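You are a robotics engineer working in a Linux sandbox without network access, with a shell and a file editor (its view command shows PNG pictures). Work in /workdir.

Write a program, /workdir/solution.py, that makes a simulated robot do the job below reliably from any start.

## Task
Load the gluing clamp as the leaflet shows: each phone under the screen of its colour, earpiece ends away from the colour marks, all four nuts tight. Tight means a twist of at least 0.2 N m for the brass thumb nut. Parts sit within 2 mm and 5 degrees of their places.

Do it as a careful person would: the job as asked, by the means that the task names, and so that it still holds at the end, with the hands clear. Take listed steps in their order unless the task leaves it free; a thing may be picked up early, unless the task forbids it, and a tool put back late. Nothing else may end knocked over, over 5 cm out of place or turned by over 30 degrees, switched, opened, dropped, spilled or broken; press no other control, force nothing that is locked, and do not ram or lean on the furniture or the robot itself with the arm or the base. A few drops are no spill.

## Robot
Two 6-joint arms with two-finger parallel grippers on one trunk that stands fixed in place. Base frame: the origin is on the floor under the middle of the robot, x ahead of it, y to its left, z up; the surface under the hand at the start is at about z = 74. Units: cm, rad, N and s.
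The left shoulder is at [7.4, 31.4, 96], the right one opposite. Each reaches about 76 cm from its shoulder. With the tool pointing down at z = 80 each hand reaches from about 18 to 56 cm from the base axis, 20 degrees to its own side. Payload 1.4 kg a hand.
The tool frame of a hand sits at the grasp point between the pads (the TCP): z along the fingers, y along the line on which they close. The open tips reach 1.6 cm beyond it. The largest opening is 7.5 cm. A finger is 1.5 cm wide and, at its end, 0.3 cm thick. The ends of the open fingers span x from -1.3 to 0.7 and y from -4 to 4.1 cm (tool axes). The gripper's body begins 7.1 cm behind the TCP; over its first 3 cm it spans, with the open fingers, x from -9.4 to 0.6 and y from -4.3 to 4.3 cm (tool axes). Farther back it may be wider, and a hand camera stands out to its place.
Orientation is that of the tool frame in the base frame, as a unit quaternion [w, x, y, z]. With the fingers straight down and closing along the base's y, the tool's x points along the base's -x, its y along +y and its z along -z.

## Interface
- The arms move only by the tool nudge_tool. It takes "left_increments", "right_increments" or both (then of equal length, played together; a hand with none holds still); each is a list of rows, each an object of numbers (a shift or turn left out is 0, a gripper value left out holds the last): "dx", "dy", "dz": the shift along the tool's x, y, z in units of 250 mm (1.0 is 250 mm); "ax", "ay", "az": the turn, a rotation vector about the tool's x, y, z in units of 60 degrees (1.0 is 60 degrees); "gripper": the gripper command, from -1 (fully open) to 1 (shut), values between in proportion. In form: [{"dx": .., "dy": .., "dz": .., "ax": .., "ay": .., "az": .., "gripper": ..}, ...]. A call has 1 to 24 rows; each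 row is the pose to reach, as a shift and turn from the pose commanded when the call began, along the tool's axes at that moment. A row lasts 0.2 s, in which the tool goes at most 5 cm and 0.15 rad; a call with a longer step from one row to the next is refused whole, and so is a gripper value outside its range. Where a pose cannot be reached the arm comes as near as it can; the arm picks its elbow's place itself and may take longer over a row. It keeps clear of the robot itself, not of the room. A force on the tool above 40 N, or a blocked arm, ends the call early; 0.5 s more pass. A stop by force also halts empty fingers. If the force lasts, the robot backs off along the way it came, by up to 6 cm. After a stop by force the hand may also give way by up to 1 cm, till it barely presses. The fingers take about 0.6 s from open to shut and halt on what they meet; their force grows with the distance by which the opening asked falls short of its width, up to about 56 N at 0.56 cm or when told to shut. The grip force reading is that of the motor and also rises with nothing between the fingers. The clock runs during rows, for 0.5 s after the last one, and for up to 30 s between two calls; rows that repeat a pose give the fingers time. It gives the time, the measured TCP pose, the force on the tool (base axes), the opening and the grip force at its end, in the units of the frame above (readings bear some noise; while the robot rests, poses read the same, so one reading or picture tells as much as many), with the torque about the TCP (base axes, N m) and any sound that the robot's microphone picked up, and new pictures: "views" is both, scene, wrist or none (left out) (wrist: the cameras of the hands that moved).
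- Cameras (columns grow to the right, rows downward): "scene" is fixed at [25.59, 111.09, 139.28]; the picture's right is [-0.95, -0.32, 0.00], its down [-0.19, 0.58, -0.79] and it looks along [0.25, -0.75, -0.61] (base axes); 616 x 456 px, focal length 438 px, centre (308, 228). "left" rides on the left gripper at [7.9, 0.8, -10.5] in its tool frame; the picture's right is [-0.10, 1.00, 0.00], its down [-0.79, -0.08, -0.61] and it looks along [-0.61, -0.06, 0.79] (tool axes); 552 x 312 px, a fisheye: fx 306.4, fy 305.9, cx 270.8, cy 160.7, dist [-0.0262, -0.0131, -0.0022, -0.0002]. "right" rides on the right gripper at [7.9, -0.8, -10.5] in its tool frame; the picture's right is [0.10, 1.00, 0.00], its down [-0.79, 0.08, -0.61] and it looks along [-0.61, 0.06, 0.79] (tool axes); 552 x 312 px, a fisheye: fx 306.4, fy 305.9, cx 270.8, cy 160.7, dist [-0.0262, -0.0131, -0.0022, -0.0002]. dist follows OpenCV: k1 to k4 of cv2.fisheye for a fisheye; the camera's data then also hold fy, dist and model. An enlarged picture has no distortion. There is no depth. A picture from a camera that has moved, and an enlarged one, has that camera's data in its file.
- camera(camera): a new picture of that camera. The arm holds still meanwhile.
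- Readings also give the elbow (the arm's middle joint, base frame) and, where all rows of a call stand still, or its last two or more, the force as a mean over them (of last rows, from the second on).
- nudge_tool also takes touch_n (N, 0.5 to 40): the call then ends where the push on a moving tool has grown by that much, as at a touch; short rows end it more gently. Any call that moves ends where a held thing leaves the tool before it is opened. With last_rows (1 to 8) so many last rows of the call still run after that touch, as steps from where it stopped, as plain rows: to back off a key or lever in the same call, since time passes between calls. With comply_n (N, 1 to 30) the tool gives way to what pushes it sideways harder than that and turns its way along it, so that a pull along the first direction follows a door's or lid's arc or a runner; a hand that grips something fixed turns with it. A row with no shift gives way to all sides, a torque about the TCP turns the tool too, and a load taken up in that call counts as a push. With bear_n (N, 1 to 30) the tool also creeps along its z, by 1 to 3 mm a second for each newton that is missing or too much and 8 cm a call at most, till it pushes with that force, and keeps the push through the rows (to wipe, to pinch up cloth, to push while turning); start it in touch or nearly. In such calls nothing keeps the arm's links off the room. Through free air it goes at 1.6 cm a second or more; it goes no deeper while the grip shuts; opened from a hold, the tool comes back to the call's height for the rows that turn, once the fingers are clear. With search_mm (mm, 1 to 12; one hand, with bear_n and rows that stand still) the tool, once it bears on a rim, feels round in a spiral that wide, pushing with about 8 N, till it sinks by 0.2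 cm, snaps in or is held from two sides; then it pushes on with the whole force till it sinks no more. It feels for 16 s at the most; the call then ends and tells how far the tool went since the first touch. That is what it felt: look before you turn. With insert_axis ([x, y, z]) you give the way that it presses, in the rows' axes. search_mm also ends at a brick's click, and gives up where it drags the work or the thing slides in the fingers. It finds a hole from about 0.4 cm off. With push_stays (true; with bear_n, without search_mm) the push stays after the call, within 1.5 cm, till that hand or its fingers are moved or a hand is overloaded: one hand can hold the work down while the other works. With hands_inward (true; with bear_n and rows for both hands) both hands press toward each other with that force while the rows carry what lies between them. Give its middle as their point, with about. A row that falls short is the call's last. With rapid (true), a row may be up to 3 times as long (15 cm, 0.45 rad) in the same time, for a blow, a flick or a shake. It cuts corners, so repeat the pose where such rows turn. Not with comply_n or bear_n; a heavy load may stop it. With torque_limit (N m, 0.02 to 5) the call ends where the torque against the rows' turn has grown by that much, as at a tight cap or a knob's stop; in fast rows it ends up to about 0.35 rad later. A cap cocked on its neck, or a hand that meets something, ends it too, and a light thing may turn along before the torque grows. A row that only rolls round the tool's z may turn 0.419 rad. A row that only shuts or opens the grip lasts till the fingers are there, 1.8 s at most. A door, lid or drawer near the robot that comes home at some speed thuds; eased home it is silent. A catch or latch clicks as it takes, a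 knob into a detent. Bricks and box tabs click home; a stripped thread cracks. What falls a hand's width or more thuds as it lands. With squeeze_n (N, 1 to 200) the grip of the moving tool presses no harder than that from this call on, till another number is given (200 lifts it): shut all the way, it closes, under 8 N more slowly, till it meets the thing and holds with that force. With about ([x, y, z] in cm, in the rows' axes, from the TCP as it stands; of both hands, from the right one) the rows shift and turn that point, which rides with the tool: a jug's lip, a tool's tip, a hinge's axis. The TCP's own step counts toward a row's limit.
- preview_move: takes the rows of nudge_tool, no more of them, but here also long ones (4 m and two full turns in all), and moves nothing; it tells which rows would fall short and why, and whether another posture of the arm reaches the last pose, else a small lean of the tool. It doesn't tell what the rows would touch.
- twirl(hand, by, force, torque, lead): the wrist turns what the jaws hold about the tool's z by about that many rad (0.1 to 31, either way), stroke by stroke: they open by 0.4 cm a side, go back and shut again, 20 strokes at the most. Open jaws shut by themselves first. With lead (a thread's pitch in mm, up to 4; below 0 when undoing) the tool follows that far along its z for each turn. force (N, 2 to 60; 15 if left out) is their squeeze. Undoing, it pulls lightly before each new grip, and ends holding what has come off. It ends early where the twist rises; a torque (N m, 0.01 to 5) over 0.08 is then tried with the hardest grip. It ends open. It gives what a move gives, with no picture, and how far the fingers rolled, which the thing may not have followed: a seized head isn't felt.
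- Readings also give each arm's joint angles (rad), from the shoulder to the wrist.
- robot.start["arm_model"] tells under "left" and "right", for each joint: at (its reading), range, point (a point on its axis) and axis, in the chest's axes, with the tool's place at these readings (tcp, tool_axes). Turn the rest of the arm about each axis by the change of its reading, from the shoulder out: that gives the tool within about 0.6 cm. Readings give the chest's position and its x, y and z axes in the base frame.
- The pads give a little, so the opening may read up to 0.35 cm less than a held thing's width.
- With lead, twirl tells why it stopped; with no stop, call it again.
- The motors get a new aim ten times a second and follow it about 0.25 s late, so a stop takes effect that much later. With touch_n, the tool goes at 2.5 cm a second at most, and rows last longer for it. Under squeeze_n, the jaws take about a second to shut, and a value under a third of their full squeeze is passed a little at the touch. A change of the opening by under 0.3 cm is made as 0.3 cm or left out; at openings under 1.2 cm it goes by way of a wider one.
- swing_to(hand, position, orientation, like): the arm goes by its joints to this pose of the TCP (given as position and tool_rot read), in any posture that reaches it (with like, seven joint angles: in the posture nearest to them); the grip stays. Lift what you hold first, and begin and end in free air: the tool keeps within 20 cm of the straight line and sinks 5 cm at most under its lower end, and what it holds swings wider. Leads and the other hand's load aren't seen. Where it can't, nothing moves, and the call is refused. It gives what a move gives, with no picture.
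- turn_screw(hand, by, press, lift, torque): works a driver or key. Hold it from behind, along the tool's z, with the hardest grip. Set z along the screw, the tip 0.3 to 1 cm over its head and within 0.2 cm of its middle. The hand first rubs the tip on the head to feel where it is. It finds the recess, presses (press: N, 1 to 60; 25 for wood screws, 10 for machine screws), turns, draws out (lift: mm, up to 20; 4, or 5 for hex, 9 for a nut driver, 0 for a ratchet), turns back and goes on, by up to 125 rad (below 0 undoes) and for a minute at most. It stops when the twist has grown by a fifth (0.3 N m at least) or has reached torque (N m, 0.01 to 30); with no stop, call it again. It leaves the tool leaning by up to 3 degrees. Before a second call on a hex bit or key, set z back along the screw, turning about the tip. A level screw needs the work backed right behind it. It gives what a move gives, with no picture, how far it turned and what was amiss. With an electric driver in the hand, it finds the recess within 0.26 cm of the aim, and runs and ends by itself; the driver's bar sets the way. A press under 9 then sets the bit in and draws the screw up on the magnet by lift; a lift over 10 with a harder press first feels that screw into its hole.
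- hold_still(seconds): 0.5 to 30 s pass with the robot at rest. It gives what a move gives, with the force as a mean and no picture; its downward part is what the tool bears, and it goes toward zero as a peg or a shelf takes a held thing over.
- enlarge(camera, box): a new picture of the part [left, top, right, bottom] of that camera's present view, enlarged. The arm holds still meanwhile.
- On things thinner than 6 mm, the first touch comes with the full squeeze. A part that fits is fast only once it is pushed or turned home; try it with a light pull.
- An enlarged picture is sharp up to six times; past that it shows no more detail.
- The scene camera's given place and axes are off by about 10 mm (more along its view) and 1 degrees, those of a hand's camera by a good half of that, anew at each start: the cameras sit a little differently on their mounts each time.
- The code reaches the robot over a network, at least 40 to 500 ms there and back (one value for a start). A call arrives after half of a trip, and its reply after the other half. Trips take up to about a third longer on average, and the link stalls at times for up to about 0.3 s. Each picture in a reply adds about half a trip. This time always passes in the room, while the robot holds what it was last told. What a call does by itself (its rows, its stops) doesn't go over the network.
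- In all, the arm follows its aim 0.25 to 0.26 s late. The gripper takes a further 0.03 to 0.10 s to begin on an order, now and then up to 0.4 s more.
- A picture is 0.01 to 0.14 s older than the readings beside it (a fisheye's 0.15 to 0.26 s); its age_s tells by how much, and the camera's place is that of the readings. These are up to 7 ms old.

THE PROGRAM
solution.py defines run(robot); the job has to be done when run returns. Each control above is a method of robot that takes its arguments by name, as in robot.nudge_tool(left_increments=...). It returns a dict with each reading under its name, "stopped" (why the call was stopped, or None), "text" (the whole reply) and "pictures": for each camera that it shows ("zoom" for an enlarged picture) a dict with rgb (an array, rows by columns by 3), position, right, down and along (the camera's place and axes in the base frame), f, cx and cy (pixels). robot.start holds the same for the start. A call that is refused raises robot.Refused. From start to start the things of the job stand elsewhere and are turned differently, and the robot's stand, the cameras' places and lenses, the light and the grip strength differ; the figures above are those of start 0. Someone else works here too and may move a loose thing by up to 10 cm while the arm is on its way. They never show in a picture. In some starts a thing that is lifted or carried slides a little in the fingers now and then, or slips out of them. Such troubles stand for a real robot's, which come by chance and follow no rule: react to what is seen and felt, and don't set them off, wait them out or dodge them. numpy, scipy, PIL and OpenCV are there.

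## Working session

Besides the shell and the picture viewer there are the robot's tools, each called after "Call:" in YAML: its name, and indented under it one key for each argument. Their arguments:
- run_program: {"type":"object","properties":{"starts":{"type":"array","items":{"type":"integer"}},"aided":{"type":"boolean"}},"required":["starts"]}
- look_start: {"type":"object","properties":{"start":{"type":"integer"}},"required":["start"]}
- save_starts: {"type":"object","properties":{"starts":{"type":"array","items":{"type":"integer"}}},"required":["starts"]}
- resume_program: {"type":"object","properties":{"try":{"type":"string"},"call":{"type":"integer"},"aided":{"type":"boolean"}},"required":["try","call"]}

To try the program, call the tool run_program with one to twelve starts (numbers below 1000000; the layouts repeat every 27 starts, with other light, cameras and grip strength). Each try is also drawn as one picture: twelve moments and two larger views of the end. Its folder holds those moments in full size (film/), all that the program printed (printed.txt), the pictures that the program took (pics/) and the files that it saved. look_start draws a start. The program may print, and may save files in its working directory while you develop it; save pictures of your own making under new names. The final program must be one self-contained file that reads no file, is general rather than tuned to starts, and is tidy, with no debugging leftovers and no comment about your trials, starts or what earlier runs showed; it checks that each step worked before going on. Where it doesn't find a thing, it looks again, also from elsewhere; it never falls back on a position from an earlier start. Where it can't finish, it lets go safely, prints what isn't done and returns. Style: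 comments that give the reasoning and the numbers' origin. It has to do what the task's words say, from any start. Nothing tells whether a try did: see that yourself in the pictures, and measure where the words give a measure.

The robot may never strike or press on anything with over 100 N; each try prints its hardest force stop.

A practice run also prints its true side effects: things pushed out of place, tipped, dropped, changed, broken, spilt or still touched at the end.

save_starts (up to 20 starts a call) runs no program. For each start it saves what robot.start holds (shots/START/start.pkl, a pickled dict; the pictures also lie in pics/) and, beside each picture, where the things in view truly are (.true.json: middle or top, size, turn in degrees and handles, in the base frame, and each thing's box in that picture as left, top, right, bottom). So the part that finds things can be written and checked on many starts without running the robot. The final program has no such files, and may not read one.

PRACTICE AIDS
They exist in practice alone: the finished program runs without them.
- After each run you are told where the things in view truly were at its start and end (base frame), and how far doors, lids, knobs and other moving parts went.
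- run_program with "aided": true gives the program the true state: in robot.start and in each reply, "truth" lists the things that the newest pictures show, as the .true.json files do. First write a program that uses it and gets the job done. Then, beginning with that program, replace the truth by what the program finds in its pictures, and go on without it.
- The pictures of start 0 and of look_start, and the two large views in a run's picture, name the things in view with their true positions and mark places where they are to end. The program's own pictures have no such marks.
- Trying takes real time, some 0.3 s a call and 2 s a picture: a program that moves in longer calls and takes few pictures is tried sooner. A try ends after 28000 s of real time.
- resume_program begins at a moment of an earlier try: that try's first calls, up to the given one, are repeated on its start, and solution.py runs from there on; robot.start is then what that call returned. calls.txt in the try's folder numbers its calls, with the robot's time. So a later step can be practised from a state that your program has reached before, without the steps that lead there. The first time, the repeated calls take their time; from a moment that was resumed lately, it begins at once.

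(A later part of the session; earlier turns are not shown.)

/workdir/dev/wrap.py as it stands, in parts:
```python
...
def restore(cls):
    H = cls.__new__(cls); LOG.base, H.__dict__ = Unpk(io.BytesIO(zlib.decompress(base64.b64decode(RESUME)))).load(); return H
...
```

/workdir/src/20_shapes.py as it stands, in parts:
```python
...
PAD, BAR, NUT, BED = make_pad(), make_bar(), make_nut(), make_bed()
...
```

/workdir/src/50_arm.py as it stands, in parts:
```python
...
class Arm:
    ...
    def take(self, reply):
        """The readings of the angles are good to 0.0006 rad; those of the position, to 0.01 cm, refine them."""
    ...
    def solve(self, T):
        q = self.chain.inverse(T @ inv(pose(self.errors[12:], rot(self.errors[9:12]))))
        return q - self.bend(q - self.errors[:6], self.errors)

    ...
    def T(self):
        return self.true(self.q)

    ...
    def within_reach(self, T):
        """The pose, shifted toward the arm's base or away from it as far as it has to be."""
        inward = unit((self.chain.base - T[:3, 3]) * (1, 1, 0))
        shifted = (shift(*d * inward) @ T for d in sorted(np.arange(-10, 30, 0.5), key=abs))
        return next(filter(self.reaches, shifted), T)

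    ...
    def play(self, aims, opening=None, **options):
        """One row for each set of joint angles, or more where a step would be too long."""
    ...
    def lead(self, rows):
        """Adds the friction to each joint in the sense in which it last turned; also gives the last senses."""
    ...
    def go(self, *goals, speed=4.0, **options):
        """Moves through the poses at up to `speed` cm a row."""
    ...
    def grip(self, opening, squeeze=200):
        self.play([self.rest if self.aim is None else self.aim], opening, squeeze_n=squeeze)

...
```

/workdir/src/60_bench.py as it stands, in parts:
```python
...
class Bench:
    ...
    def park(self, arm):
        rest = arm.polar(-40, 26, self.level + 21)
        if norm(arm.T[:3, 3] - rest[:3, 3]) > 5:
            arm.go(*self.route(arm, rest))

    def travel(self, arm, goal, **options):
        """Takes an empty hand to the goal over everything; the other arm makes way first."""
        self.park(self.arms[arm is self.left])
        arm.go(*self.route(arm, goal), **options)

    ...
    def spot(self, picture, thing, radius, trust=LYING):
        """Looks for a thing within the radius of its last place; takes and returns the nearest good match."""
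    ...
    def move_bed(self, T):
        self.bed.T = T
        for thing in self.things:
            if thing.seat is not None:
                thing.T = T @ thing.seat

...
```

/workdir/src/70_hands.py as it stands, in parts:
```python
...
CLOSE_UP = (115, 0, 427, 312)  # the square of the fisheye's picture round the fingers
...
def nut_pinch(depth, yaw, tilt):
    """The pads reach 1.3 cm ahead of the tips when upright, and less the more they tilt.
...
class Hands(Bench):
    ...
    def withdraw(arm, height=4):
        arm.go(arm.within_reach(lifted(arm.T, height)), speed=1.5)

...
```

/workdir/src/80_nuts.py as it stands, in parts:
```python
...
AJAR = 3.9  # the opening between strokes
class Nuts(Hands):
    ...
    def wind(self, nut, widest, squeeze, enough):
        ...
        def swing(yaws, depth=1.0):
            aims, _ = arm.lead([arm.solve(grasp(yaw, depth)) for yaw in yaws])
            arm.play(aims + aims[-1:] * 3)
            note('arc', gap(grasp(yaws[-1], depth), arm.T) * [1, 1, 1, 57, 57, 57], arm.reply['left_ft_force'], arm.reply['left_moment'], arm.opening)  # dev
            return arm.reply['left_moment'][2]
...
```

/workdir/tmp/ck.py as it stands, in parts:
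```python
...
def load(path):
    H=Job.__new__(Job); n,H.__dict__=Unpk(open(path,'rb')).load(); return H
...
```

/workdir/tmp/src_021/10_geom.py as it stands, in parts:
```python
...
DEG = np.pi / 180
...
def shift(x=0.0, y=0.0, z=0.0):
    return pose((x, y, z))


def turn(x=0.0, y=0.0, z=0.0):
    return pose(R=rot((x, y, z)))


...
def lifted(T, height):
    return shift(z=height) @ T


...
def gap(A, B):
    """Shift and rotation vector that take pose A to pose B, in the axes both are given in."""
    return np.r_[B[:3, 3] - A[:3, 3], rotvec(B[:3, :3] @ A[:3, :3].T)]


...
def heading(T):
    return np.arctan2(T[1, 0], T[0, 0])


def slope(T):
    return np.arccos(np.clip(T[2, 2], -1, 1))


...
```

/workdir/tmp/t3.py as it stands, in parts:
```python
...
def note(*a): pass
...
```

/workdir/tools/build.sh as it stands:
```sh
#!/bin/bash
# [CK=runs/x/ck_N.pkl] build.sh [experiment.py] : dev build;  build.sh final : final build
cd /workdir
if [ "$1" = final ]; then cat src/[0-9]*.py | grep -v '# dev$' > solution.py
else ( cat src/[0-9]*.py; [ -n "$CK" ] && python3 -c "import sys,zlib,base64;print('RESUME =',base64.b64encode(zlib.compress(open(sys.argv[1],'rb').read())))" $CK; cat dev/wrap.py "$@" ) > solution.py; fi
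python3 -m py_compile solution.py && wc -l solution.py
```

```bash
cd /workdir; cut -c1-330 runs/024_start7/notes.txt | grep -v '  bed' | head -90
```

```text
[0 2724] nut [ 3.63 13.14  5.06]
[0 2724] nut [  3.59 -13.29   5.04]
[0 2724] nut [-3.51 13.21  4.97]
[0 2724] nut [ -3.68 -13.25   5.33]
[2 2727] go left [0.47 0.95 0.91 1.31 1.76 1.53] miss [-0.06 -0.22  0.11  0.02 -0.20 -0.06] [-0.02 -0.00  0.14]
[2 2727] === A levered nut
[2 2727] STROKE [ -3.68 -13.25   5.33] -9.11 8.00 [ 35.81 -35.81]
[3 2731] go left [0.49 0.98 0.89 1.18 1.70 0.67] miss [ 0.01  0.38  0.23 -0.06 -0.15 -0.12] [-0.16  0.04 -0.40]
[4 2731] NUT 0.97 125 [-0.07 -0.01  5.34]
[5 2734] go left [0.50 1.01 0.96 1.09 1.70 0.68] miss [ 0.02  0.52 -0.80  0.62  0.02 -0.02] [-0.00 -0.01 -0.07]
[6 2734] NUT 0.95 122 [-0.06 -0.02  5.32]
[7 2735] grip 2.48 59.00 [-0.04 -0.04 -0.09  0.00  0.01 -0.00]
[8 2737] swing {'torque_limit': 0.05} turned -3.2 of -68.7 off [ 0.05  0.05 -0.06  0.09  0.15  0.01] [1.0, 1.0, 1.0] [-0.01, 0.1, -0.11] 2.48 59.00 the left arm stopped: stopped in row 3 (left hand): the torque grew by the amount asked; the commanded pose is now the measured one 
[8 2737]    text eft_elbow: [27.49, 18.3, 109.89] | right_position: [27.1, -47.14, 95.28] | right_tool_rot: [0.001, 0.325, 0.945, 0.02] | right_ft_force: [-0.3, -0.2, 0.3] | right_moment: [-0.02, 0.03, 0.01] | right_opening: 6.37 | right_grip_force: 0.1 | right_joint angles: [-0.7, 0.183, 0.0, 1.737, 1.236, 1.534, -0.037] | righ
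[11 2741] swing {} turned 2.9 of 3.0 off [ 0.04  0.01  0.11 -0.10  0.07 -0.01] [5.1, -3.4, 0.1] [-0.05, -0.01, -0.07] 3.89 0.10  {}
[12 2741] NUT 0.94 121 [-0.06 -0.01  5.32]
[13 2742] grip 2.48 59.00 [-0.16 -0.05  0.05  0.00  0.00  0.00]
[14 2744] swing {'torque_limit': 0.1} turned -3.9 of -68.8 off [-0.15 -0.04 -0.02  0.04  0.46  0.01] [-0.3, 1.8, 1.4] [-0.11, 0.02, -0.12] 2.48 58.80 the left arm stopped: stopped in row 3 (left hand): the torque grew by the amount asked; the commanded pose is now the measured one 
[14 2744]    text eft_elbow: [27.49, 18.3, 109.92] | right_position: [27.1, -47.14, 95.28] | right_tool_rot: [0.001, 0.325, 0.945, 0.02] | right_ft_force: [0.0, -0.7, 0.7] | right_moment: [-0.01, -0.02, 0.01] | right_opening: 6.37 | right_grip_force: 0.2 | right_joint angles: [-0.7, 0.183, 0.0, 1.737, 1.236, 1.534, -0.037] | rig
[17 2748] swing {} turned 3.2 of 3.3 off [-0.06 -0.02  0.12  0.06  0.30  0.01] [3.1, -2.2, -0.6] [-0.05, 0.01, -0.06] 3.89 0.00  {}
[18 2748] NUT 0.92 119 [-0.06 -0.02  5.31]
[19 2749] grip 2.48 59.30 [-0.16 -0.06  0.18  0.00  0.00  0.01]
[20 2752] swing {'torque_limit': 0.2} turned -13.7 of -69.0 off [-0.21 -0.20  0.11 -0.11  0.42 -0.02] [-0.2, -0.1, -0.1] [0.0, -0.04, -0.01] 2.48 59.10 the left arm stopped: stopped in row 5 (left hand): the torque grew by the amount asked; the commanded pose is now the measured one 
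[20 2752]    text 5] | left_elbow: [27.41, 18.2, 109.91] | right_position: [27.1, -47.14, 95.28] | right_tool_rot: [0.001, 0.325, 0.945, 0.02] | right_ft_force: [0.0, 0.3, 0.9] | right_moment: [0.01, 0.0, 0.02] | right_opening: 6.37 | right_grip_force: 0.1 | right_joint angles: [-0.7, 0.183, 0.0, 1.737, 1.236, 1.534, -0.037] | r
[23 2756] swing {} turned 13.3 of 13.3 off [-0.03 -0.04  0.14 -0.40  0.43 -0.05] [3.9, -1.9, -0.1] [-0.03, -0.02, -0.03] 3.86 0.00  {}
[24 2756] NUT 0.96 124 [-0.06 -0.01  5.32]
[25 2757] grip 2.31 59.30 [-0.09 -0.05  0.15 -0.01  0.01  0.01]
[26 2765] swing {'torque_limit': 0.3} turned -68.6 of -69.3 off [-0.11 -0.28  0.13 -0.37  0.49 -0.09] [2.7, -2.5, -2.5] [0.05, -0.31, 0.14] 2.31 58.40  {}
[28 2769] swing {} turned 69.1 of 69.2 off [ 0.08 -0.11  0.10 -0.27  0.14 -0.03] [4.6, -3.2, 0.0] [-0.04, -0.02, -0.08] 3.93 0.10  {}
[29 2769] NUT 0.92 119 [-0.06 -0.02  5.30]
[30 2771] grip 2.48 58.30 [ 0.10 -0.03  0.14 -0.00  0.00  0.00]
[31 2779] swing {'torque_limit': 0.3} turned -68.2 of -69.0 off [-0.02 -0.43  0.13 -0.89  0.05 -0.07] [6.0, -4.4, 0.2] [0.03, -0.11, 0.21] 2.48 59.20  {}
[33 2784] swing {} turned 68.7 of 69.0 off [ 0.11 -0.12  0.08 -0.35  0.03 -0.05] [4.9, -2.7, -0.5] [-0.05, 0.0, -0.06] 3.86 0.00  {}
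[34 2784] NUT 0.94 121 [-0.05 -0.01  5.26]
[35 2785] grip 2.34 59.10 [ 0.05 -0.02  0.13 -0.00  0.00  0.00]
[36 2791] swing {'torque_limit': 0.3} turned -68.0 of -69.0 off [-0.06 -0.40  0.10 -0.87  0.21 -0.09] [6.2, -3.8, -0.2] [0.02, -0.15, 0.2] 2.34 59.20  {}
[38 2796] swing {} turned 69.0 of 69.0 off [ 0.21 -0.09  0.33 -0.50 -0.04 -0.07] [4.2, -2.2, -0.5] [-0.08, -0.01, -0.07] 3.93 0.00  {}
[39 2796] NUT 0.88 113 [-0.04 -0.02  5.23]
[40 2799] go left [0.49 1.00 0.80 1.25 1.69 0.67] miss [-0.02  0.40 -0.91  0.52 -0.24 -0.01] [ 0.05 -0.09  0.07]
[40 2799] === B far bar
[40 2799] STROKE [ 3.63 13.14  5.06] -8.98 8.00 [ 35.81 -35.81]
[41 2803] go left [-0.07  1.09  0.69  1.27  1.70  0.67] miss [-0.21  0.20 -0.65  0.29  0.05  0.12] [0.10 0.19 0.11]
[42 2803] NUT 0.91 117 [-0.06 -0.06  5.05]
[43 2806] go left [-0.07  1.10  0.81  1.15  1.70  0.67] miss [ 0.11  0.10 -0.06 -0.13  0.00 -0.08] [ 0.06 -0.08 -0.06]
[44 2806] NUT 0.91 117 [-0.10 -0.09  5.13]
[45 2807] grip 2.48 59.00 [ 0.04  0.04  0.05 -0.00 -0.00 -0.01]
[46 2814] swing {'torque_limit': 0.3} turned -62.2 of -71.9 off [ 0.17 -0.18  0.11 -0.72 -0.47 -0.07] [0.5, 0.8, -0.3] [0.03, 0.02, -0.17] 2.48 58.60 the left arm stopped: stopped in row 21 (left hand): the torque grew by the amount asked; the commanded pose is now the measured one 
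[46 2814]    text  | left_elbow: [31.42, 31.0, 108.1] | right_position: [27.1, -47.14, 95.28] | right_tool_rot: [0.001, 0.325, 0.945, 0.02] | right_ft_force: [0.2, -0.1, 0.1] | right_moment: [0.01, -0.05, 0.0] | right_opening: 6.37 | right_grip_force: 0.1 | right_joint angles: [-0.7, 0.183, 0.0, 1.737, 1.236, 1.534, -0.037] | ri
[49 2819] swing {} turned 62.2 of 62.3 off [-0.17 -0.10 -0.24 -0.48  0.42 -0.02] [3.7, -0.5, -0.1] [0.0, -0.07, -0.04] 3.86 0.00  {}
[50 2819] NUT 0.90 116 [-0.10 -0.11  5.14]
[51 2822] go left [-0.07  1.09  0.67  1.30  1.69  0.67] miss [ 0.07 -0.08  0.47 -0.25 -0.09 -0.04] [-0.06 -0.09 -0.13]
[51 2822] STROKE [  3.59 -13.29   5.04] -8.41 23.00 [ 35.81 -35.81]
[52 2826] go left [0.48 1.07 0.77 1.01 1.86 0.69] miss [ 0.02 -0.09  0.10 -0.16 -0.50 -0.18] [-0.04 -0.16  0.03]
[54 2826] NUT 0.26 32 [-0.00  0.01  4.74]
Traceback (most recent call last):
  File "solution.py", line 2086, in run
    try: (globals().get('experiment') or real_run)(LOG)
         ~~~~~~~~~~~~~~~~~~~~~~~~~~~~~~~~~~~~~~~~~^^^^^
  File "solution.py", line 2134, in experiment
    tilt, yaws = to(nut, 1.3)
                 ~~^^^^^^^^^^
  File "solution.py", line 2110, in to
    J.spot_nut(nut); arm.go(grasp(nut, yaws[0], tilt), speed=1.0); J.spot_nut(nut)
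    ~~~~~~~~~~^^^^^
  File "solution.py", line 1745, in spot_nut
    raise Trouble('a nut is not made out on its stud')
<run_path>.Trouble: a nut is not made out on its stud
[54 2826] END real 203 cpu 4
```

```bash
cd /workdir && tail -12 runs/024_start7/notes.txt | head -0; grep -E "^\[5[2-4] " runs/024_start7/notes.txt | cut -c1-200; cat tools/lp.py | head -20; python3 tools/lp.py 024_start7 3 1 50:55
```

```text
[52 2826] go left [0.48 1.07 0.77 1.01 1.86 0.69] miss [ 0.02 -0.09  0.10 -0.16 -0.50 -0.18] [-0.04 -0.16  0.03]
[53 2826]   bed 0.60 34 [-0.11 -0.57  0.17 -0.01  0.00  0.00] [0.17 0.03 0.17]
[54 2826]   bed 0.65 40 [-0.01 -0.55  0.11 -0.00  0.00  0.00] [0.06 0.02 0.09]
[54 2826] NUT 0.26 32 [-0.00  0.01  4.74]
[54 2826] END real 203 cpu 4
"usage: lp.py run cols scale idx...  : montage of logged pictures -> tmp/a.png (idx 'all' or a:b)"
import sys,pickle,numpy as np,cv2,glob
run,cols,sc=sys.argv[1],int(sys.argv[2]),float(sys.argv[3])
L=pickle.load(open(f'/workdir/runs/{run}/log.pkl','rb')); ims=[]; idx=[]
for a in sys.argv[4:]:
    idx+=list(range(len(L))) if a=='all' else list(range(int(a.split(':')[0]),min(len(L),int(a.split(':')[1])+1))) if ':' in a else [int(a)]
for i in idx:
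    for k,p in L[i][3].items():
        im=p['rgb'] if 'rgb' in p else cv2.imdecode(p['png'],1)
        im=cv2.resize(np.asarray(im),None,fx=sc,fy=sc,interpolation=cv2.INTER_AREA if sc<1 else cv2.INTER_CUBIC).copy()
        cv2.putText(im,f'{i} {k}',(4,14),0,.5,(255,255,0),1); ims.append(im)
rows=[]
for r in range(0,len(ims),cols):
    R=ims[r:r+cols]; h=max(i.shape[0] for i in R)
    rows.append(np.hstack([np.pad(i,((0,h-i.shape[0]),(0,0),(0,0))) for i in R]))
w=max(r.shape[1] for r in rows)
cv2.imwrite('/workdir/tmp/a.png',np.vstack([np.pad(r,((0,0),(0,w-r.shape[1]),(0,0))) for r in rows])[...,::-1])
```

View /workdir/tmp/a.png

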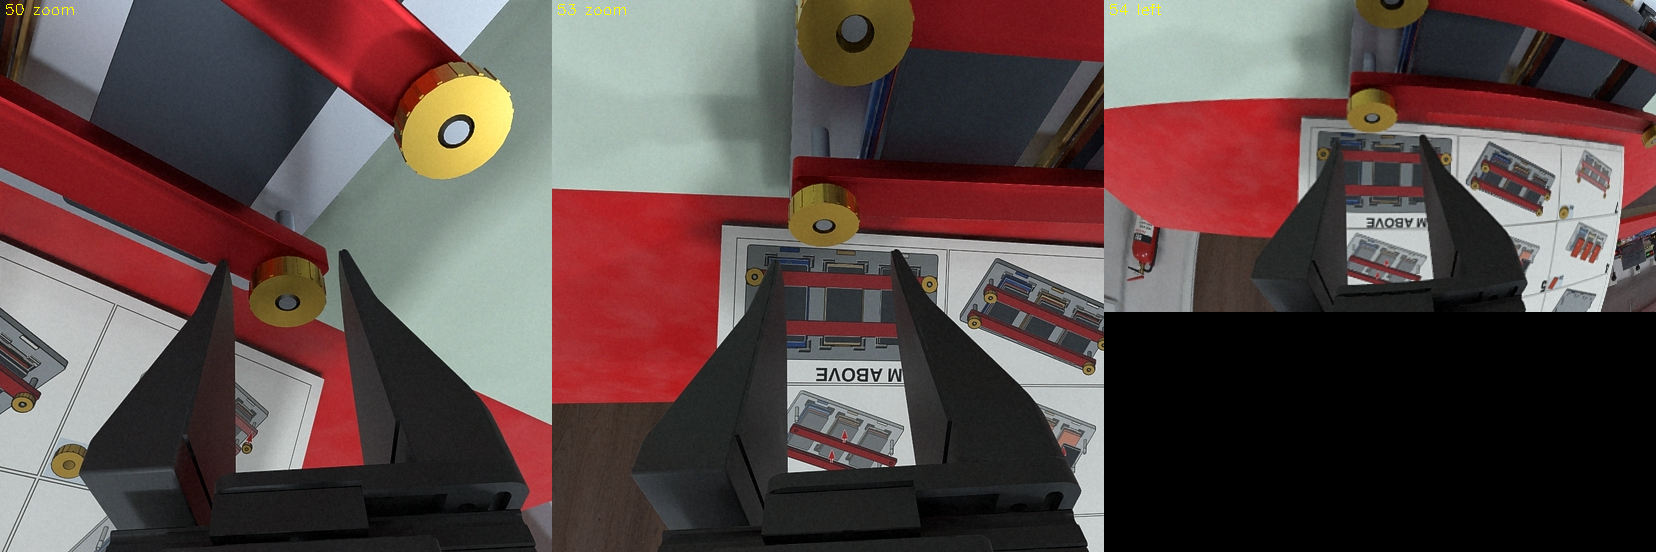

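```bash
cd /workdir && cat > dev/x7.py <<'E'
def experiment(robot):
    J = restore(Job); arm = J.left
    arm.take(robot.start); arm.aim = None
    nuts = sorted((t for t in J.things if t.shape is NUT), key=lambda t: (-round(t.seat[0, 3]), -t.seat[1, 3]))
    nuts[3].seat[2, 3] = 5.33; J.move_bed(J.bed.T)
    def grasp(nut, yaw, tilt, depth=1.15): return shift(*nut.T[:3, 3]) @ nut_pinch(depth, yaw, tilt)
    def now(): return heading(arm.T @ turn(y=np.pi))
    def look(nut):
        s = J.spot(arm.look(CLOSE_UP), nut, 1.5); note('NUT', s and s.share, nut.T[:3, 3], slope(nut.T) / DEG)
    def swing(nut, yaws, tilt, chunk=30, limit=9, tag=''):
        aims, _ = arm.lead([arm.solve(grasp(nut, y, tilt)) for y in yaws]); out = []; y0 = now()
        for i in range(0, len(aims), chunk):
            part = aims[i:i + chunk]
            try: arm.play(part + part[-1:] * 2)
            except Trouble as t: note('   stop', t); break
            m = arm.reply['left_moment'][2]
            out.append('%.0f:%.2f/%.1f' % ((y0 - now()) / DEG, m, (now() - yaws[min(i + chunk, len(yaws)) - 1]) / DEG))
            if m > limit: break
        note(tag, ' '.join(out), '| off', gap(grasp(nut, now(), tilt), arm.T)[:3], arm.reply['left_ft_force'], arm.opening, arm.reply.get('sound', ''))
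        return m
    def stroke(nut, limit, idle=False):
        tilt, yaws = J.stroke(nut, 2.3)
        J.travel(arm, arm.within_reach(lifted(grasp(nut, yaws[0], tilt), 3)), opening=AJAR)
        look(nut); arm.go(grasp(nut, yaws[0], tilt), speed=1.0); look(nut)
        if idle:
            swing(nut, yaws[1:], tilt, 3, tag='IDLE'); swing(nut, yaws[::-1], tilt); look(nut)
        arm.grip(0, 200)
        m = swing(nut, yaws[1:], tilt, 2, limit, tag='TURN %d' % nuts.index(nut))
        arm.grip(AJAR); J.withdraw(arm, 3)
        return m
    J.withdraw(arm)
    for rnd in range(6):
        if min([stroke(nut, 0.5, rnd == 0) for nut in nuts[:2]]) > 0.5: break
    note('=== over')
    for rnd in range(2): stroke(nuts[0], 1.5)
    J.park(arm)
E
CK=runs/022_start7/ck_1278.pkl tools/build.sh dev/x7.py
```

```text
2125 solution.py
```

Call:
resume_program:
  try: "022_start7"
  call: 1387

```text
start 7: the program ran to its end; ended at 2885 s after 89 calls; force stops 0; side effects: none; picture: runs/025_start7/film.png
truly, at the start (base frame, cm): gluing clamp bed middle [51.7, 20.0, 77.6], turned -90.0 degrees; open white phone middle [37.1, 50.0, 74.8], turned -90.0 degrees; white replacement screen middle [37.1, -1.0, 75.4], turned -90.0 degrees; orange foam pad middle [55.4, 61.7, 74.8], turned 54.0 degrees; black platen middle [53.3, -1.0, 74.8], turned -90.0 degrees; open gold phone middle [37.1, 41.0, 74.8], turned -90.0 degrees; gold replacement screen middle [37.1, -19.0, 75.4], turned -90.0 degrees; orange foam pad middle [53.3, 50.0, 74.8], turned -90.0 degrees; black platen middle [48.1, -12.0, 74.8], turned 149.0 degrees; open blue phone middle [36.8, 64.0, 74.8], turned 135.0 degrees; blue replacement screen middle [37.1, -10.0, 75.4], turned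 -90.0 degrees; orange foam pad middle [53.3, 41.0, 74.8], turned -90.0 degrees; black platen middle [57.2, -25.7, 74.7], turned 99.0 degrees; red clamp bar middle [39.5, 20.0, 74.9], turned -90.0 degrees; red clamp bar middle [34.9, 20.0, 74.9], turned -90.0 degrees; brass thumb nut middle [30.0, 33.6, 75.1], turned -163.0 degrees
truly, at the end (base frame, cm): gluing clamp bed middle [51.7, 20.0, 77.6], turned -90.0 degrees; open white phone middle [51.7, 28.4, 76.2], turned -90.0 degrees; white replacement screen middle [51.7, 28.4, 76.6], turned -90.0 degrees; orange foam pad middle [51.7, 11.6, 77.1], turned 90.0 degrees; black platen middle [51.7, 28.3, 77.9], turned -90.0 degrees; open gold phone middle [51.7, 20.1, 76.2], turned -90.0 degrees; gold replacement screen middle [51.7, 20.1, 76.6], turned -90.0 degrees; orange foam pad middle [51.7, 20.1, 77.1], turned -90.0 degrees; black platen middle [51.6, 20.0, 77.9], turned 90.0 degrees; open blue phone middle [51.7, 11.6, 76.2], turned -90.0 degrees; blue replacement screen middle [51.6, 11.6, 76.6], turned -90.0 degrees; orange foam pad middle [51.7, 28.3, 77.1], turned -90.0 degrees; black platen middle [51.7, 11.6, 77.9], turned 90.0 degrees; red clamp bar middle [48.0, 20.1, 79.0], turned -90.0 degrees; red clamp bar middle [55.2, 20.0, 78.8], turned -90.0 degrees; brass thumb nut middle [55.3, 6.7, 80.0], turned -106.0 degrees
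CRASH Trouble('the left arm stopped: ["row 1 (row 1: the arm can\'t take that pose from this posture; short by 0.0 cm and 0.07 rad)"]')
```

```bash
cd /workdir; grep -E "TURN|IDLE|stop|NUT|===|END|Error|Trouble|STROKE" runs/025_start7/notes.txt | cut -c1-260
```

```text
[2 2727] STROKE [ 3.63 13.14  5.06] -11.38 8.00 [ 64.46 -64.46]
[4 2731] NUT 0.97 [55.96 32.23 80.61] 0.51
[6 2734] NUT 0.90 [55.94 32.12 80.56] 0.43
[12 2745] IDLE 21:0.08/0.1 43:0.05/0.2 64:0.05/0.2 86:0.06/0.1 107:0.06/0.1 129:0.07/0.2 | off [-0.03 -0.10 -0.16] [6.9, 0.9, -1.2] 3.86 
[14 2750] NUT 0.91 [55.94 32.29 80.67] 0.09
[21 2762] TURN 0 14:0.10/0.6 29:0.09/0.2 43:0.10/0.3 56:0.25/1.4 70:0.33/2.0 82:0.69/4.1 | off [ 0.01 -0.27 -0.21] [9.8, 0.2, -0.8] 2.31 
[23 2765] STROKE [  3.59 -13.29   5.04] -9.76 29.00 [ 57.30 -57.30]
[25 2770] NUT 0.92 [55.35  5.27 80.90] 0.46
[27 2773] NUT 0.96 [55.30  5.29 80.88] 0.41
[33 2784] IDLE 21:0.06/0.0 43:0.05/0.1 64:0.04/0.3 86:0.06/0.2 107:0.07/0.2 114:0.05/0.4 | off [ 0.03  0.06 -0.24] [-7.0, 2.3, 0.2] 3.93 
[35 2789] NUT 0.94 [55.34  5.28 80.86] 0.37
[44 2803] TURN 1 14:0.16/0.9 28:0.15/1.0 42:0.13/1.3 56:0.18/1.2 71:0.13/1.2 85:0.19/1.5 99:0.17/1.6 113:0.16/1.4 | off [ 0.22  0.33 -0.23] [-4.2, 0.2, -0.5] 2.31 
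[46 2806] STROKE [ 3.63 13.14  5.06] -11.38 8.00 [ 64.46 -64.46]
[49 2815] NUT 0.92 [55.95 32.34 80.68] 0.03
[51 2818] NUT 0.95 [55.93 32.25 80.53] 0.41
[55 2825] TURN 0 11:0.42/2.8 28:0.06/0.3 38:0.75/4.6 | off [ 0.59 -0.03 -0.21] [-5.0, -0.9, -1.0] 2.31 
[57 2828] STROKE [  3.59 -13.29   5.04] -9.76 29.00 [ 57.30 -57.30]
[59 2832] NUT 0.91 [55.38  5.33 80.81] 0.52
[61 2835] NUT 0.97 [55.51  5.61 80.87] 0.79
[70 2849] TURN 1 14:0.19/0.7 28:0.19/0.9 42:0.19/1.0 56:0.23/1.4 70:0.25/1.3 85:0.25/1.6 98:0.30/2.1 113:0.37/2.2 | off [ 0.07 -0.02  0.26] [-6.3, 1.7, 1.2] 2.48 
[72 2852] STROKE [ 3.63 13.14  5.06] -11.38 8.00 [ 64.46 -64.46]
[75 2862] NUT 0.91 [55.98 32.38 80.63] 0.20
[77 2865] NUT 0.92 [55.91 32.25 80.52] 0.32
[79 2868] TURN 0 11:0.57/3.1 | off [ 0.19 -0.17 -0.35] [-3.0, -1.3, -0.3] 2.48 
[81 2872] STROKE [  3.59 -13.29   5.04] -9.76 29.00 [ 57.30 -57.30]
[83 2876] NUT 0.92 [55.32  5.32 80.83] 0.36
[85 2879] NUT 0.90 [55.34  5.32 80.73] 0.44
[88 2884] TURN 1 12:0.40/2.9 26:0.53/3.3 | off [ 0.25  0.17 -0.03] [4.8, -2.9, -0.2] 2.31 
    raise Trouble(f'the {self.side} arm stopped: {fault}')
<run_path>.Trouble: the left arm stopped: ["row 1 (row 1: the arm can't take that pose from this posture; short by 0.0 cm and 0.07 rad)"]
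[89 2885] END real 252 cpu 5
```

```bash
cd /workdir && python3 - <<'E'
import pickle
L=pickle.load(open('runs/025_start7/log.pkl','rb'))
for i,(n,k,r,p) in enumerate(L):
    ex={a:b for a,b in r.items() if not a.startswith(('left_','right_','chest')) and a not in('time_s','real') and b}
    if ex and i: print(i,n,str(ex)[:300])
for i in (86,87,88,89):
    n,k,r,p=L[i]; print(i,n,{a:(b if a!='left_increments' else [{x:round(y,3) for x,y in b[-1].items()},len(b)]) for a,b in k.items()},r['left_position'],r['left_joint angles'],r['left_opening'],r['left_moment'])
E
tail -22 runs/025_start7/notes.txt | head -20 | cut -c1-160; grep -h "out of reach\|can't take" runs/02[12]*/printed.txt | cut -c1-220 | head
```

```text
2 nudge_tool {"left joints allow a turn about the tool's z of": [0.698, -0.524]}
3 nudge_tool {"left joints allow a turn about the tool's z of": [0.349, -0.873]}
5 nudge_tool {"left joints allow a turn about the tool's z of": [0.698, -0.873]}
7 nudge_tool {"left joints allow a turn about the tool's z of": [2.967, -1.222]}
8 nudge_tool {"left joints allow a turn about the tool's z of": [2.443, -1.571]}
9 nudge_tool {"left joints allow a turn about the tool's z of": [2.094, -1.92]}
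10 nudge_tool {"left joints allow a turn about the tool's z of": [1.745, -2.443]}
11 nudge_tool {"left joints allow a turn about the tool's z of": [1.396, -2.793]}
12 nudge_tool {"left joints allow a turn about the tool's z of": [0.873, -3.142]}
13 nudge_tool {"left joints allow a turn about the tool's z of": [0.698, -0.873]}
15 nudge_tool {"left joints allow a turn about the tool's z of": [0.698, -0.873]}
16 nudge_tool {"left joints allow a turn about the tool's z of": [2.967, -1.047]}
17 nudge_tool {"left joints allow a turn about the tool's z of": [2.793, -1.396]}
18 nudge_tool {"left joints allow a turn about the tool's z of": [2.443, -1.571]}
19 nudge_tool {"left joints allow a turn about the tool's z of": [2.269, -1.92]}
20 nudge_tool {"left joints allow a turn about the tool's z of": [1.92, -2.094]}
21 nudge_tool {"left joints allow a turn about the tool's z of": [1.745, -2.443]}
22 nudge_tool {"left joints allow a turn about the tool's z of": [1.745, -2.443]}
23 nudge_tool {"left joints allow a turn about the tool's z of": [1.745, -2.443]}
24 nudge_tool {"left joints allow a turn about the tool's z of": [0.349, -0.873]}
26 nudge_tool {"left joints allow a turn about the tool's z of": [0.524, -0.873]}
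28 nudge_tool {"left joints allow a turn about the tool's z of": [2.793, -1.396]}
29 nudge_tool {"left joints allow a turn about the tool's z of": [2.443, -1.745]}
30 nudge_tool {"left joints allow a turn about the tool's z of": [1.92, -2.094]}
31 nudge_tool {"left joints allow a turn about the tool's z of": [1.571, -2.443]}
32 nudge_tool {"left joints allow a turn about the tool's z of": [1.222, -2.967]}
33 nudge_tool {"left joints allow a turn about the tool's z of": [1.047, -0.698]}
34 nudge_tool {"left joints allow a turn about the tool's z of": [0.349, -0.873]}
36 nudge_tool {"left joints allow a turn about the tool's z of": [0.349, -0.873]}
37 nudge_tool {"left joints allow a turn about the tool's z of": [2.967, -1.222]}
38 nudge_tool {"left joints allow a turn about the tool's z of": [2.618, -1.396]}
39 nudge_tool {"left joints allow a turn about the tool's z of": [2.443, -1.745]}
40 nudge_tool {"left joints allow a turn about the tool's z of": [2.094, -1.92]}
41 nudge_tool {"left joints allow a turn about the tool's z of": [1.92, -2.269]}
42 nudge_tool {"left joints allow a turn about the tool's z of": [1.571, -2.443]}
43 nudge_tool {"left joints allow a turn about the tool's z of": [1.396, -2.793]}
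44 nudge_tool {"left joints allow a turn about the tool's z of": [1.047, -0.698]}
45 nudge_tool {"left joints allow a turn about the tool's z of": [1.047, -0.698]}
46 nudge_tool {"left joints allow a turn about the tool's z of": [1.047, -0.349]}
47 nudge_tool {"left joints allow a turn about the tool's z of": [2.618, -1.396]}
48 nudge_tool {"left joints allow a turn about the tool's z of": [0.524, -0.873]}
50 nudge_tool {"left joints allow a turn about the tool's z of": [0.873, -0.873]}
52 nudge_tool {"left joints allow a turn about the tool's z of": [0.873, -0.873]}
53 nudge_tool {"left joints allow a turn about the tool's z of": [2.967, -1.047]}
54 nudge_tool {"left joints allow a turn about the tool's z of": [2.793, -1.396]}
55 nudge_tool {"left joints allow a turn about the tool's z of": [2.443, -1.571]}
56 nudge_tool {"left joints allow a turn about the tool's z of": [2.443, -1.571]}
57 nudge_tool {"left joints allow a turn about the tool's z of": [2.443, -1.571]}
58 nudge_tool {"left joints allow a turn about the tool's z of": [0.175, -0.873]}
60 nudge_tool {"left joints allow a turn about the tool's z of": [0.524, -0.873]}
62 nudge_tool {"left joints allow a turn about the tool's z of": [0.524, -0.873]}
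63 nudge_tool {"left joints allow a turn about the tool's z of": [2.967, -1.222]}
64 nudge_tool {"left joints allow a turn about the tool's z of": [2.618, -1.396]}
65 nudge_tool {"left joints allow a turn about the tool's z of": [2.443, -1.745]}
66 nudge_tool {"left joints allow a turn about the tool's z of": [2.094, -1.92]}
67 nudge_tool {"left joints allow a turn about the tool's z of": [1.92, -2.269]}
68 nudge_tool {"left joints allow a turn about the tool's z of": [1.571, -2.443]}
69 nudge_tool {"left joints allow a turn about the tool's z of": [1.222, -2.793]}
70 nudge_tool {"left joints allow a turn about the tool's z of": [1.047, -0.698]}
71 nudge_tool {"left joints allow a turn about the tool's z of": [1.047, -0.698]}
72 nudge_tool {"left joints allow a turn about the tool's z of": [1.047, -0.524]}
73 nudge_tool {"left joints allow a turn about the tool's z of": [2.618, -1.396]}
74 nudge_tool {"left joints allow a turn about the tool's z of": [0.524, -0.873]}
76 nudge_tool {"left joints allow a turn about the tool's z of": [0.873, -0.873]}
78 nudge_tool {"left joints allow a turn about the tool's z of": [0.873, -0.873]}
79 nudge_tool {"left joints allow a turn about the tool's z of": [2.967, -1.047]}
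80 nudge_tool {"left joints allow a turn about the tool's z of": [2.967, -1.047]}
81 nudge_tool {"left joints allow a turn about the tool's z of": [0.698, -1.047]}
82 nudge_tool {"left joints allow a turn about the tool's z of": [0.349, -0.873]}
84 nudge_tool {"left joints allow a turn about the tool's z of": [0.524, -0.873]}
86 nudge_tool {"left joints allow a turn about the tool's z of": [0.524, -0.873]}
87 nudge_tool {"left joints allow a turn about the tool's z of": [2.967, -1.222]}
88 nudge_tool {"left joints allow a turn about the tool's z of": [2.618, -1.396]}
89 nudge_tool {'left hand out of reach, approached as far as the arm can': "row 1 (row 1: the arm can't take that pose from this posture; short by 0.0 cm and 0.07 rad)", "left joints allow a turn about the tool's z of": [2.793, -1.396]}
86 nudge_tool {'left_increments': [{'dx': 0.0, 'dy': 0.0, 'dz': 0.0, 'ax': 0.0, 'ay': 0.0, 'az': 0.0, 'gripper': 1.0}, 1], 'squeeze_n': 200} [55.01, 6.11, 81.37] [0.534, 1.126, 0.0, 0.775, 1.018, 2.065, 1.103] 2.31 [-0.19, 0.16, -0.08]
87 nudge_tool {'left_increments': [{'dx': -0.081, 'dy': -0.011, 'dz': -0.099, 'ax': 0.17, 'ay': 0.002, 'az': 0.197}, 5]} [55.0, 6.43, 81.37] [0.518, 1.012, 0.0, 1.002, 0.796, 1.998, 0.869] 2.31 [0.0, 0.05, 0.4]
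88 nudge_tool {'left_increments': [{'dx': 0.005, 'dy': 0.009, 'dz': 0.001, 'ax': 0.114, 'ay': 0.008, 'az': 0.207}, 4]} [54.88, 6.56, 81.28] [0.501, 0.944, 0.0, 1.141, 0.637, 1.894, 0.613] 2.31 [-0.07, -0.09, 0.53]
89 nudge_tool {'left_increments': [{'dx': 0.0, 'dy': 0.0, 'dz': 0.0, 'ax': 0.0, 'ay': 0.0, 'az': 0.0, 'gripper': -0.04}, 1], 'squeeze_n': 200} [54.86, 6.56, 81.2] [0.501, 0.946, 0.0, 1.14, 0.637, 1.897, 0.613] 3.89 [-0.02, -0.02, -0.01]
[85 2879]   spot? nut 0.89 0.81 0.83 108 [ 0.02 -0.01 -0.10  0.00 -0.01 -0.00]
[85 2879]   spot? nut 0.89 0.81 0.83 108 [ 0.02 -0.01 -0.10  0.00 -0.01  0.00]
[85 2879]   spot nut 0.90 0.81 0.83 109 [ 0.03 -0.01 -0.10  0.00 -0.01  0.00]
[85 2879] NUT 0.90 [55.34  5.32 80.73] 0.44
[88 2884] TURN 1 12:0.40/2.9 26:0.53/3.3 | off [ 0.25  0.17 -0.03] [4.8, -2.9, -0.2] 2.31 
Traceback (most recent call last):
  File "solution.py", line 2086, in run
    try: (globals().get('experiment') or real_run)(LOG)
         ~~~~~~~~~~~~~~~~~~~~~~~~~~~~~~~~~~~~~~~~~^^^^^
  File "solution.py", line 2122, in experiment
    if min([stroke(nut, 0.5, rnd == 0) for nut in nuts[:2]]) > 0.5: break
            ~~~~~~^^^^^^^^^^^^^^^^^^^^
  File "solution.py", line 2118, in stroke
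    arm.grip(AJAR); J.withdraw(arm, 3)
    ~~~~~~~~^^^^^^
  File "solution.py", line 969, in grip
    self.play([self.rest if self.aim is None else self.aim], opening, squeeze_n=squeeze)
    ~~~~~~~~~^^^^^^^^^^^^^^^^^^^^^^^^^^^^^^^^^^^^^^^^^^^^^^^^^^^^^^^^^^^^^^^^^^^^^^^^^^^
  File "solution.py", line 801, in play
    raise Trouble(f'the {self.side} arm stopped: {fault}')
```

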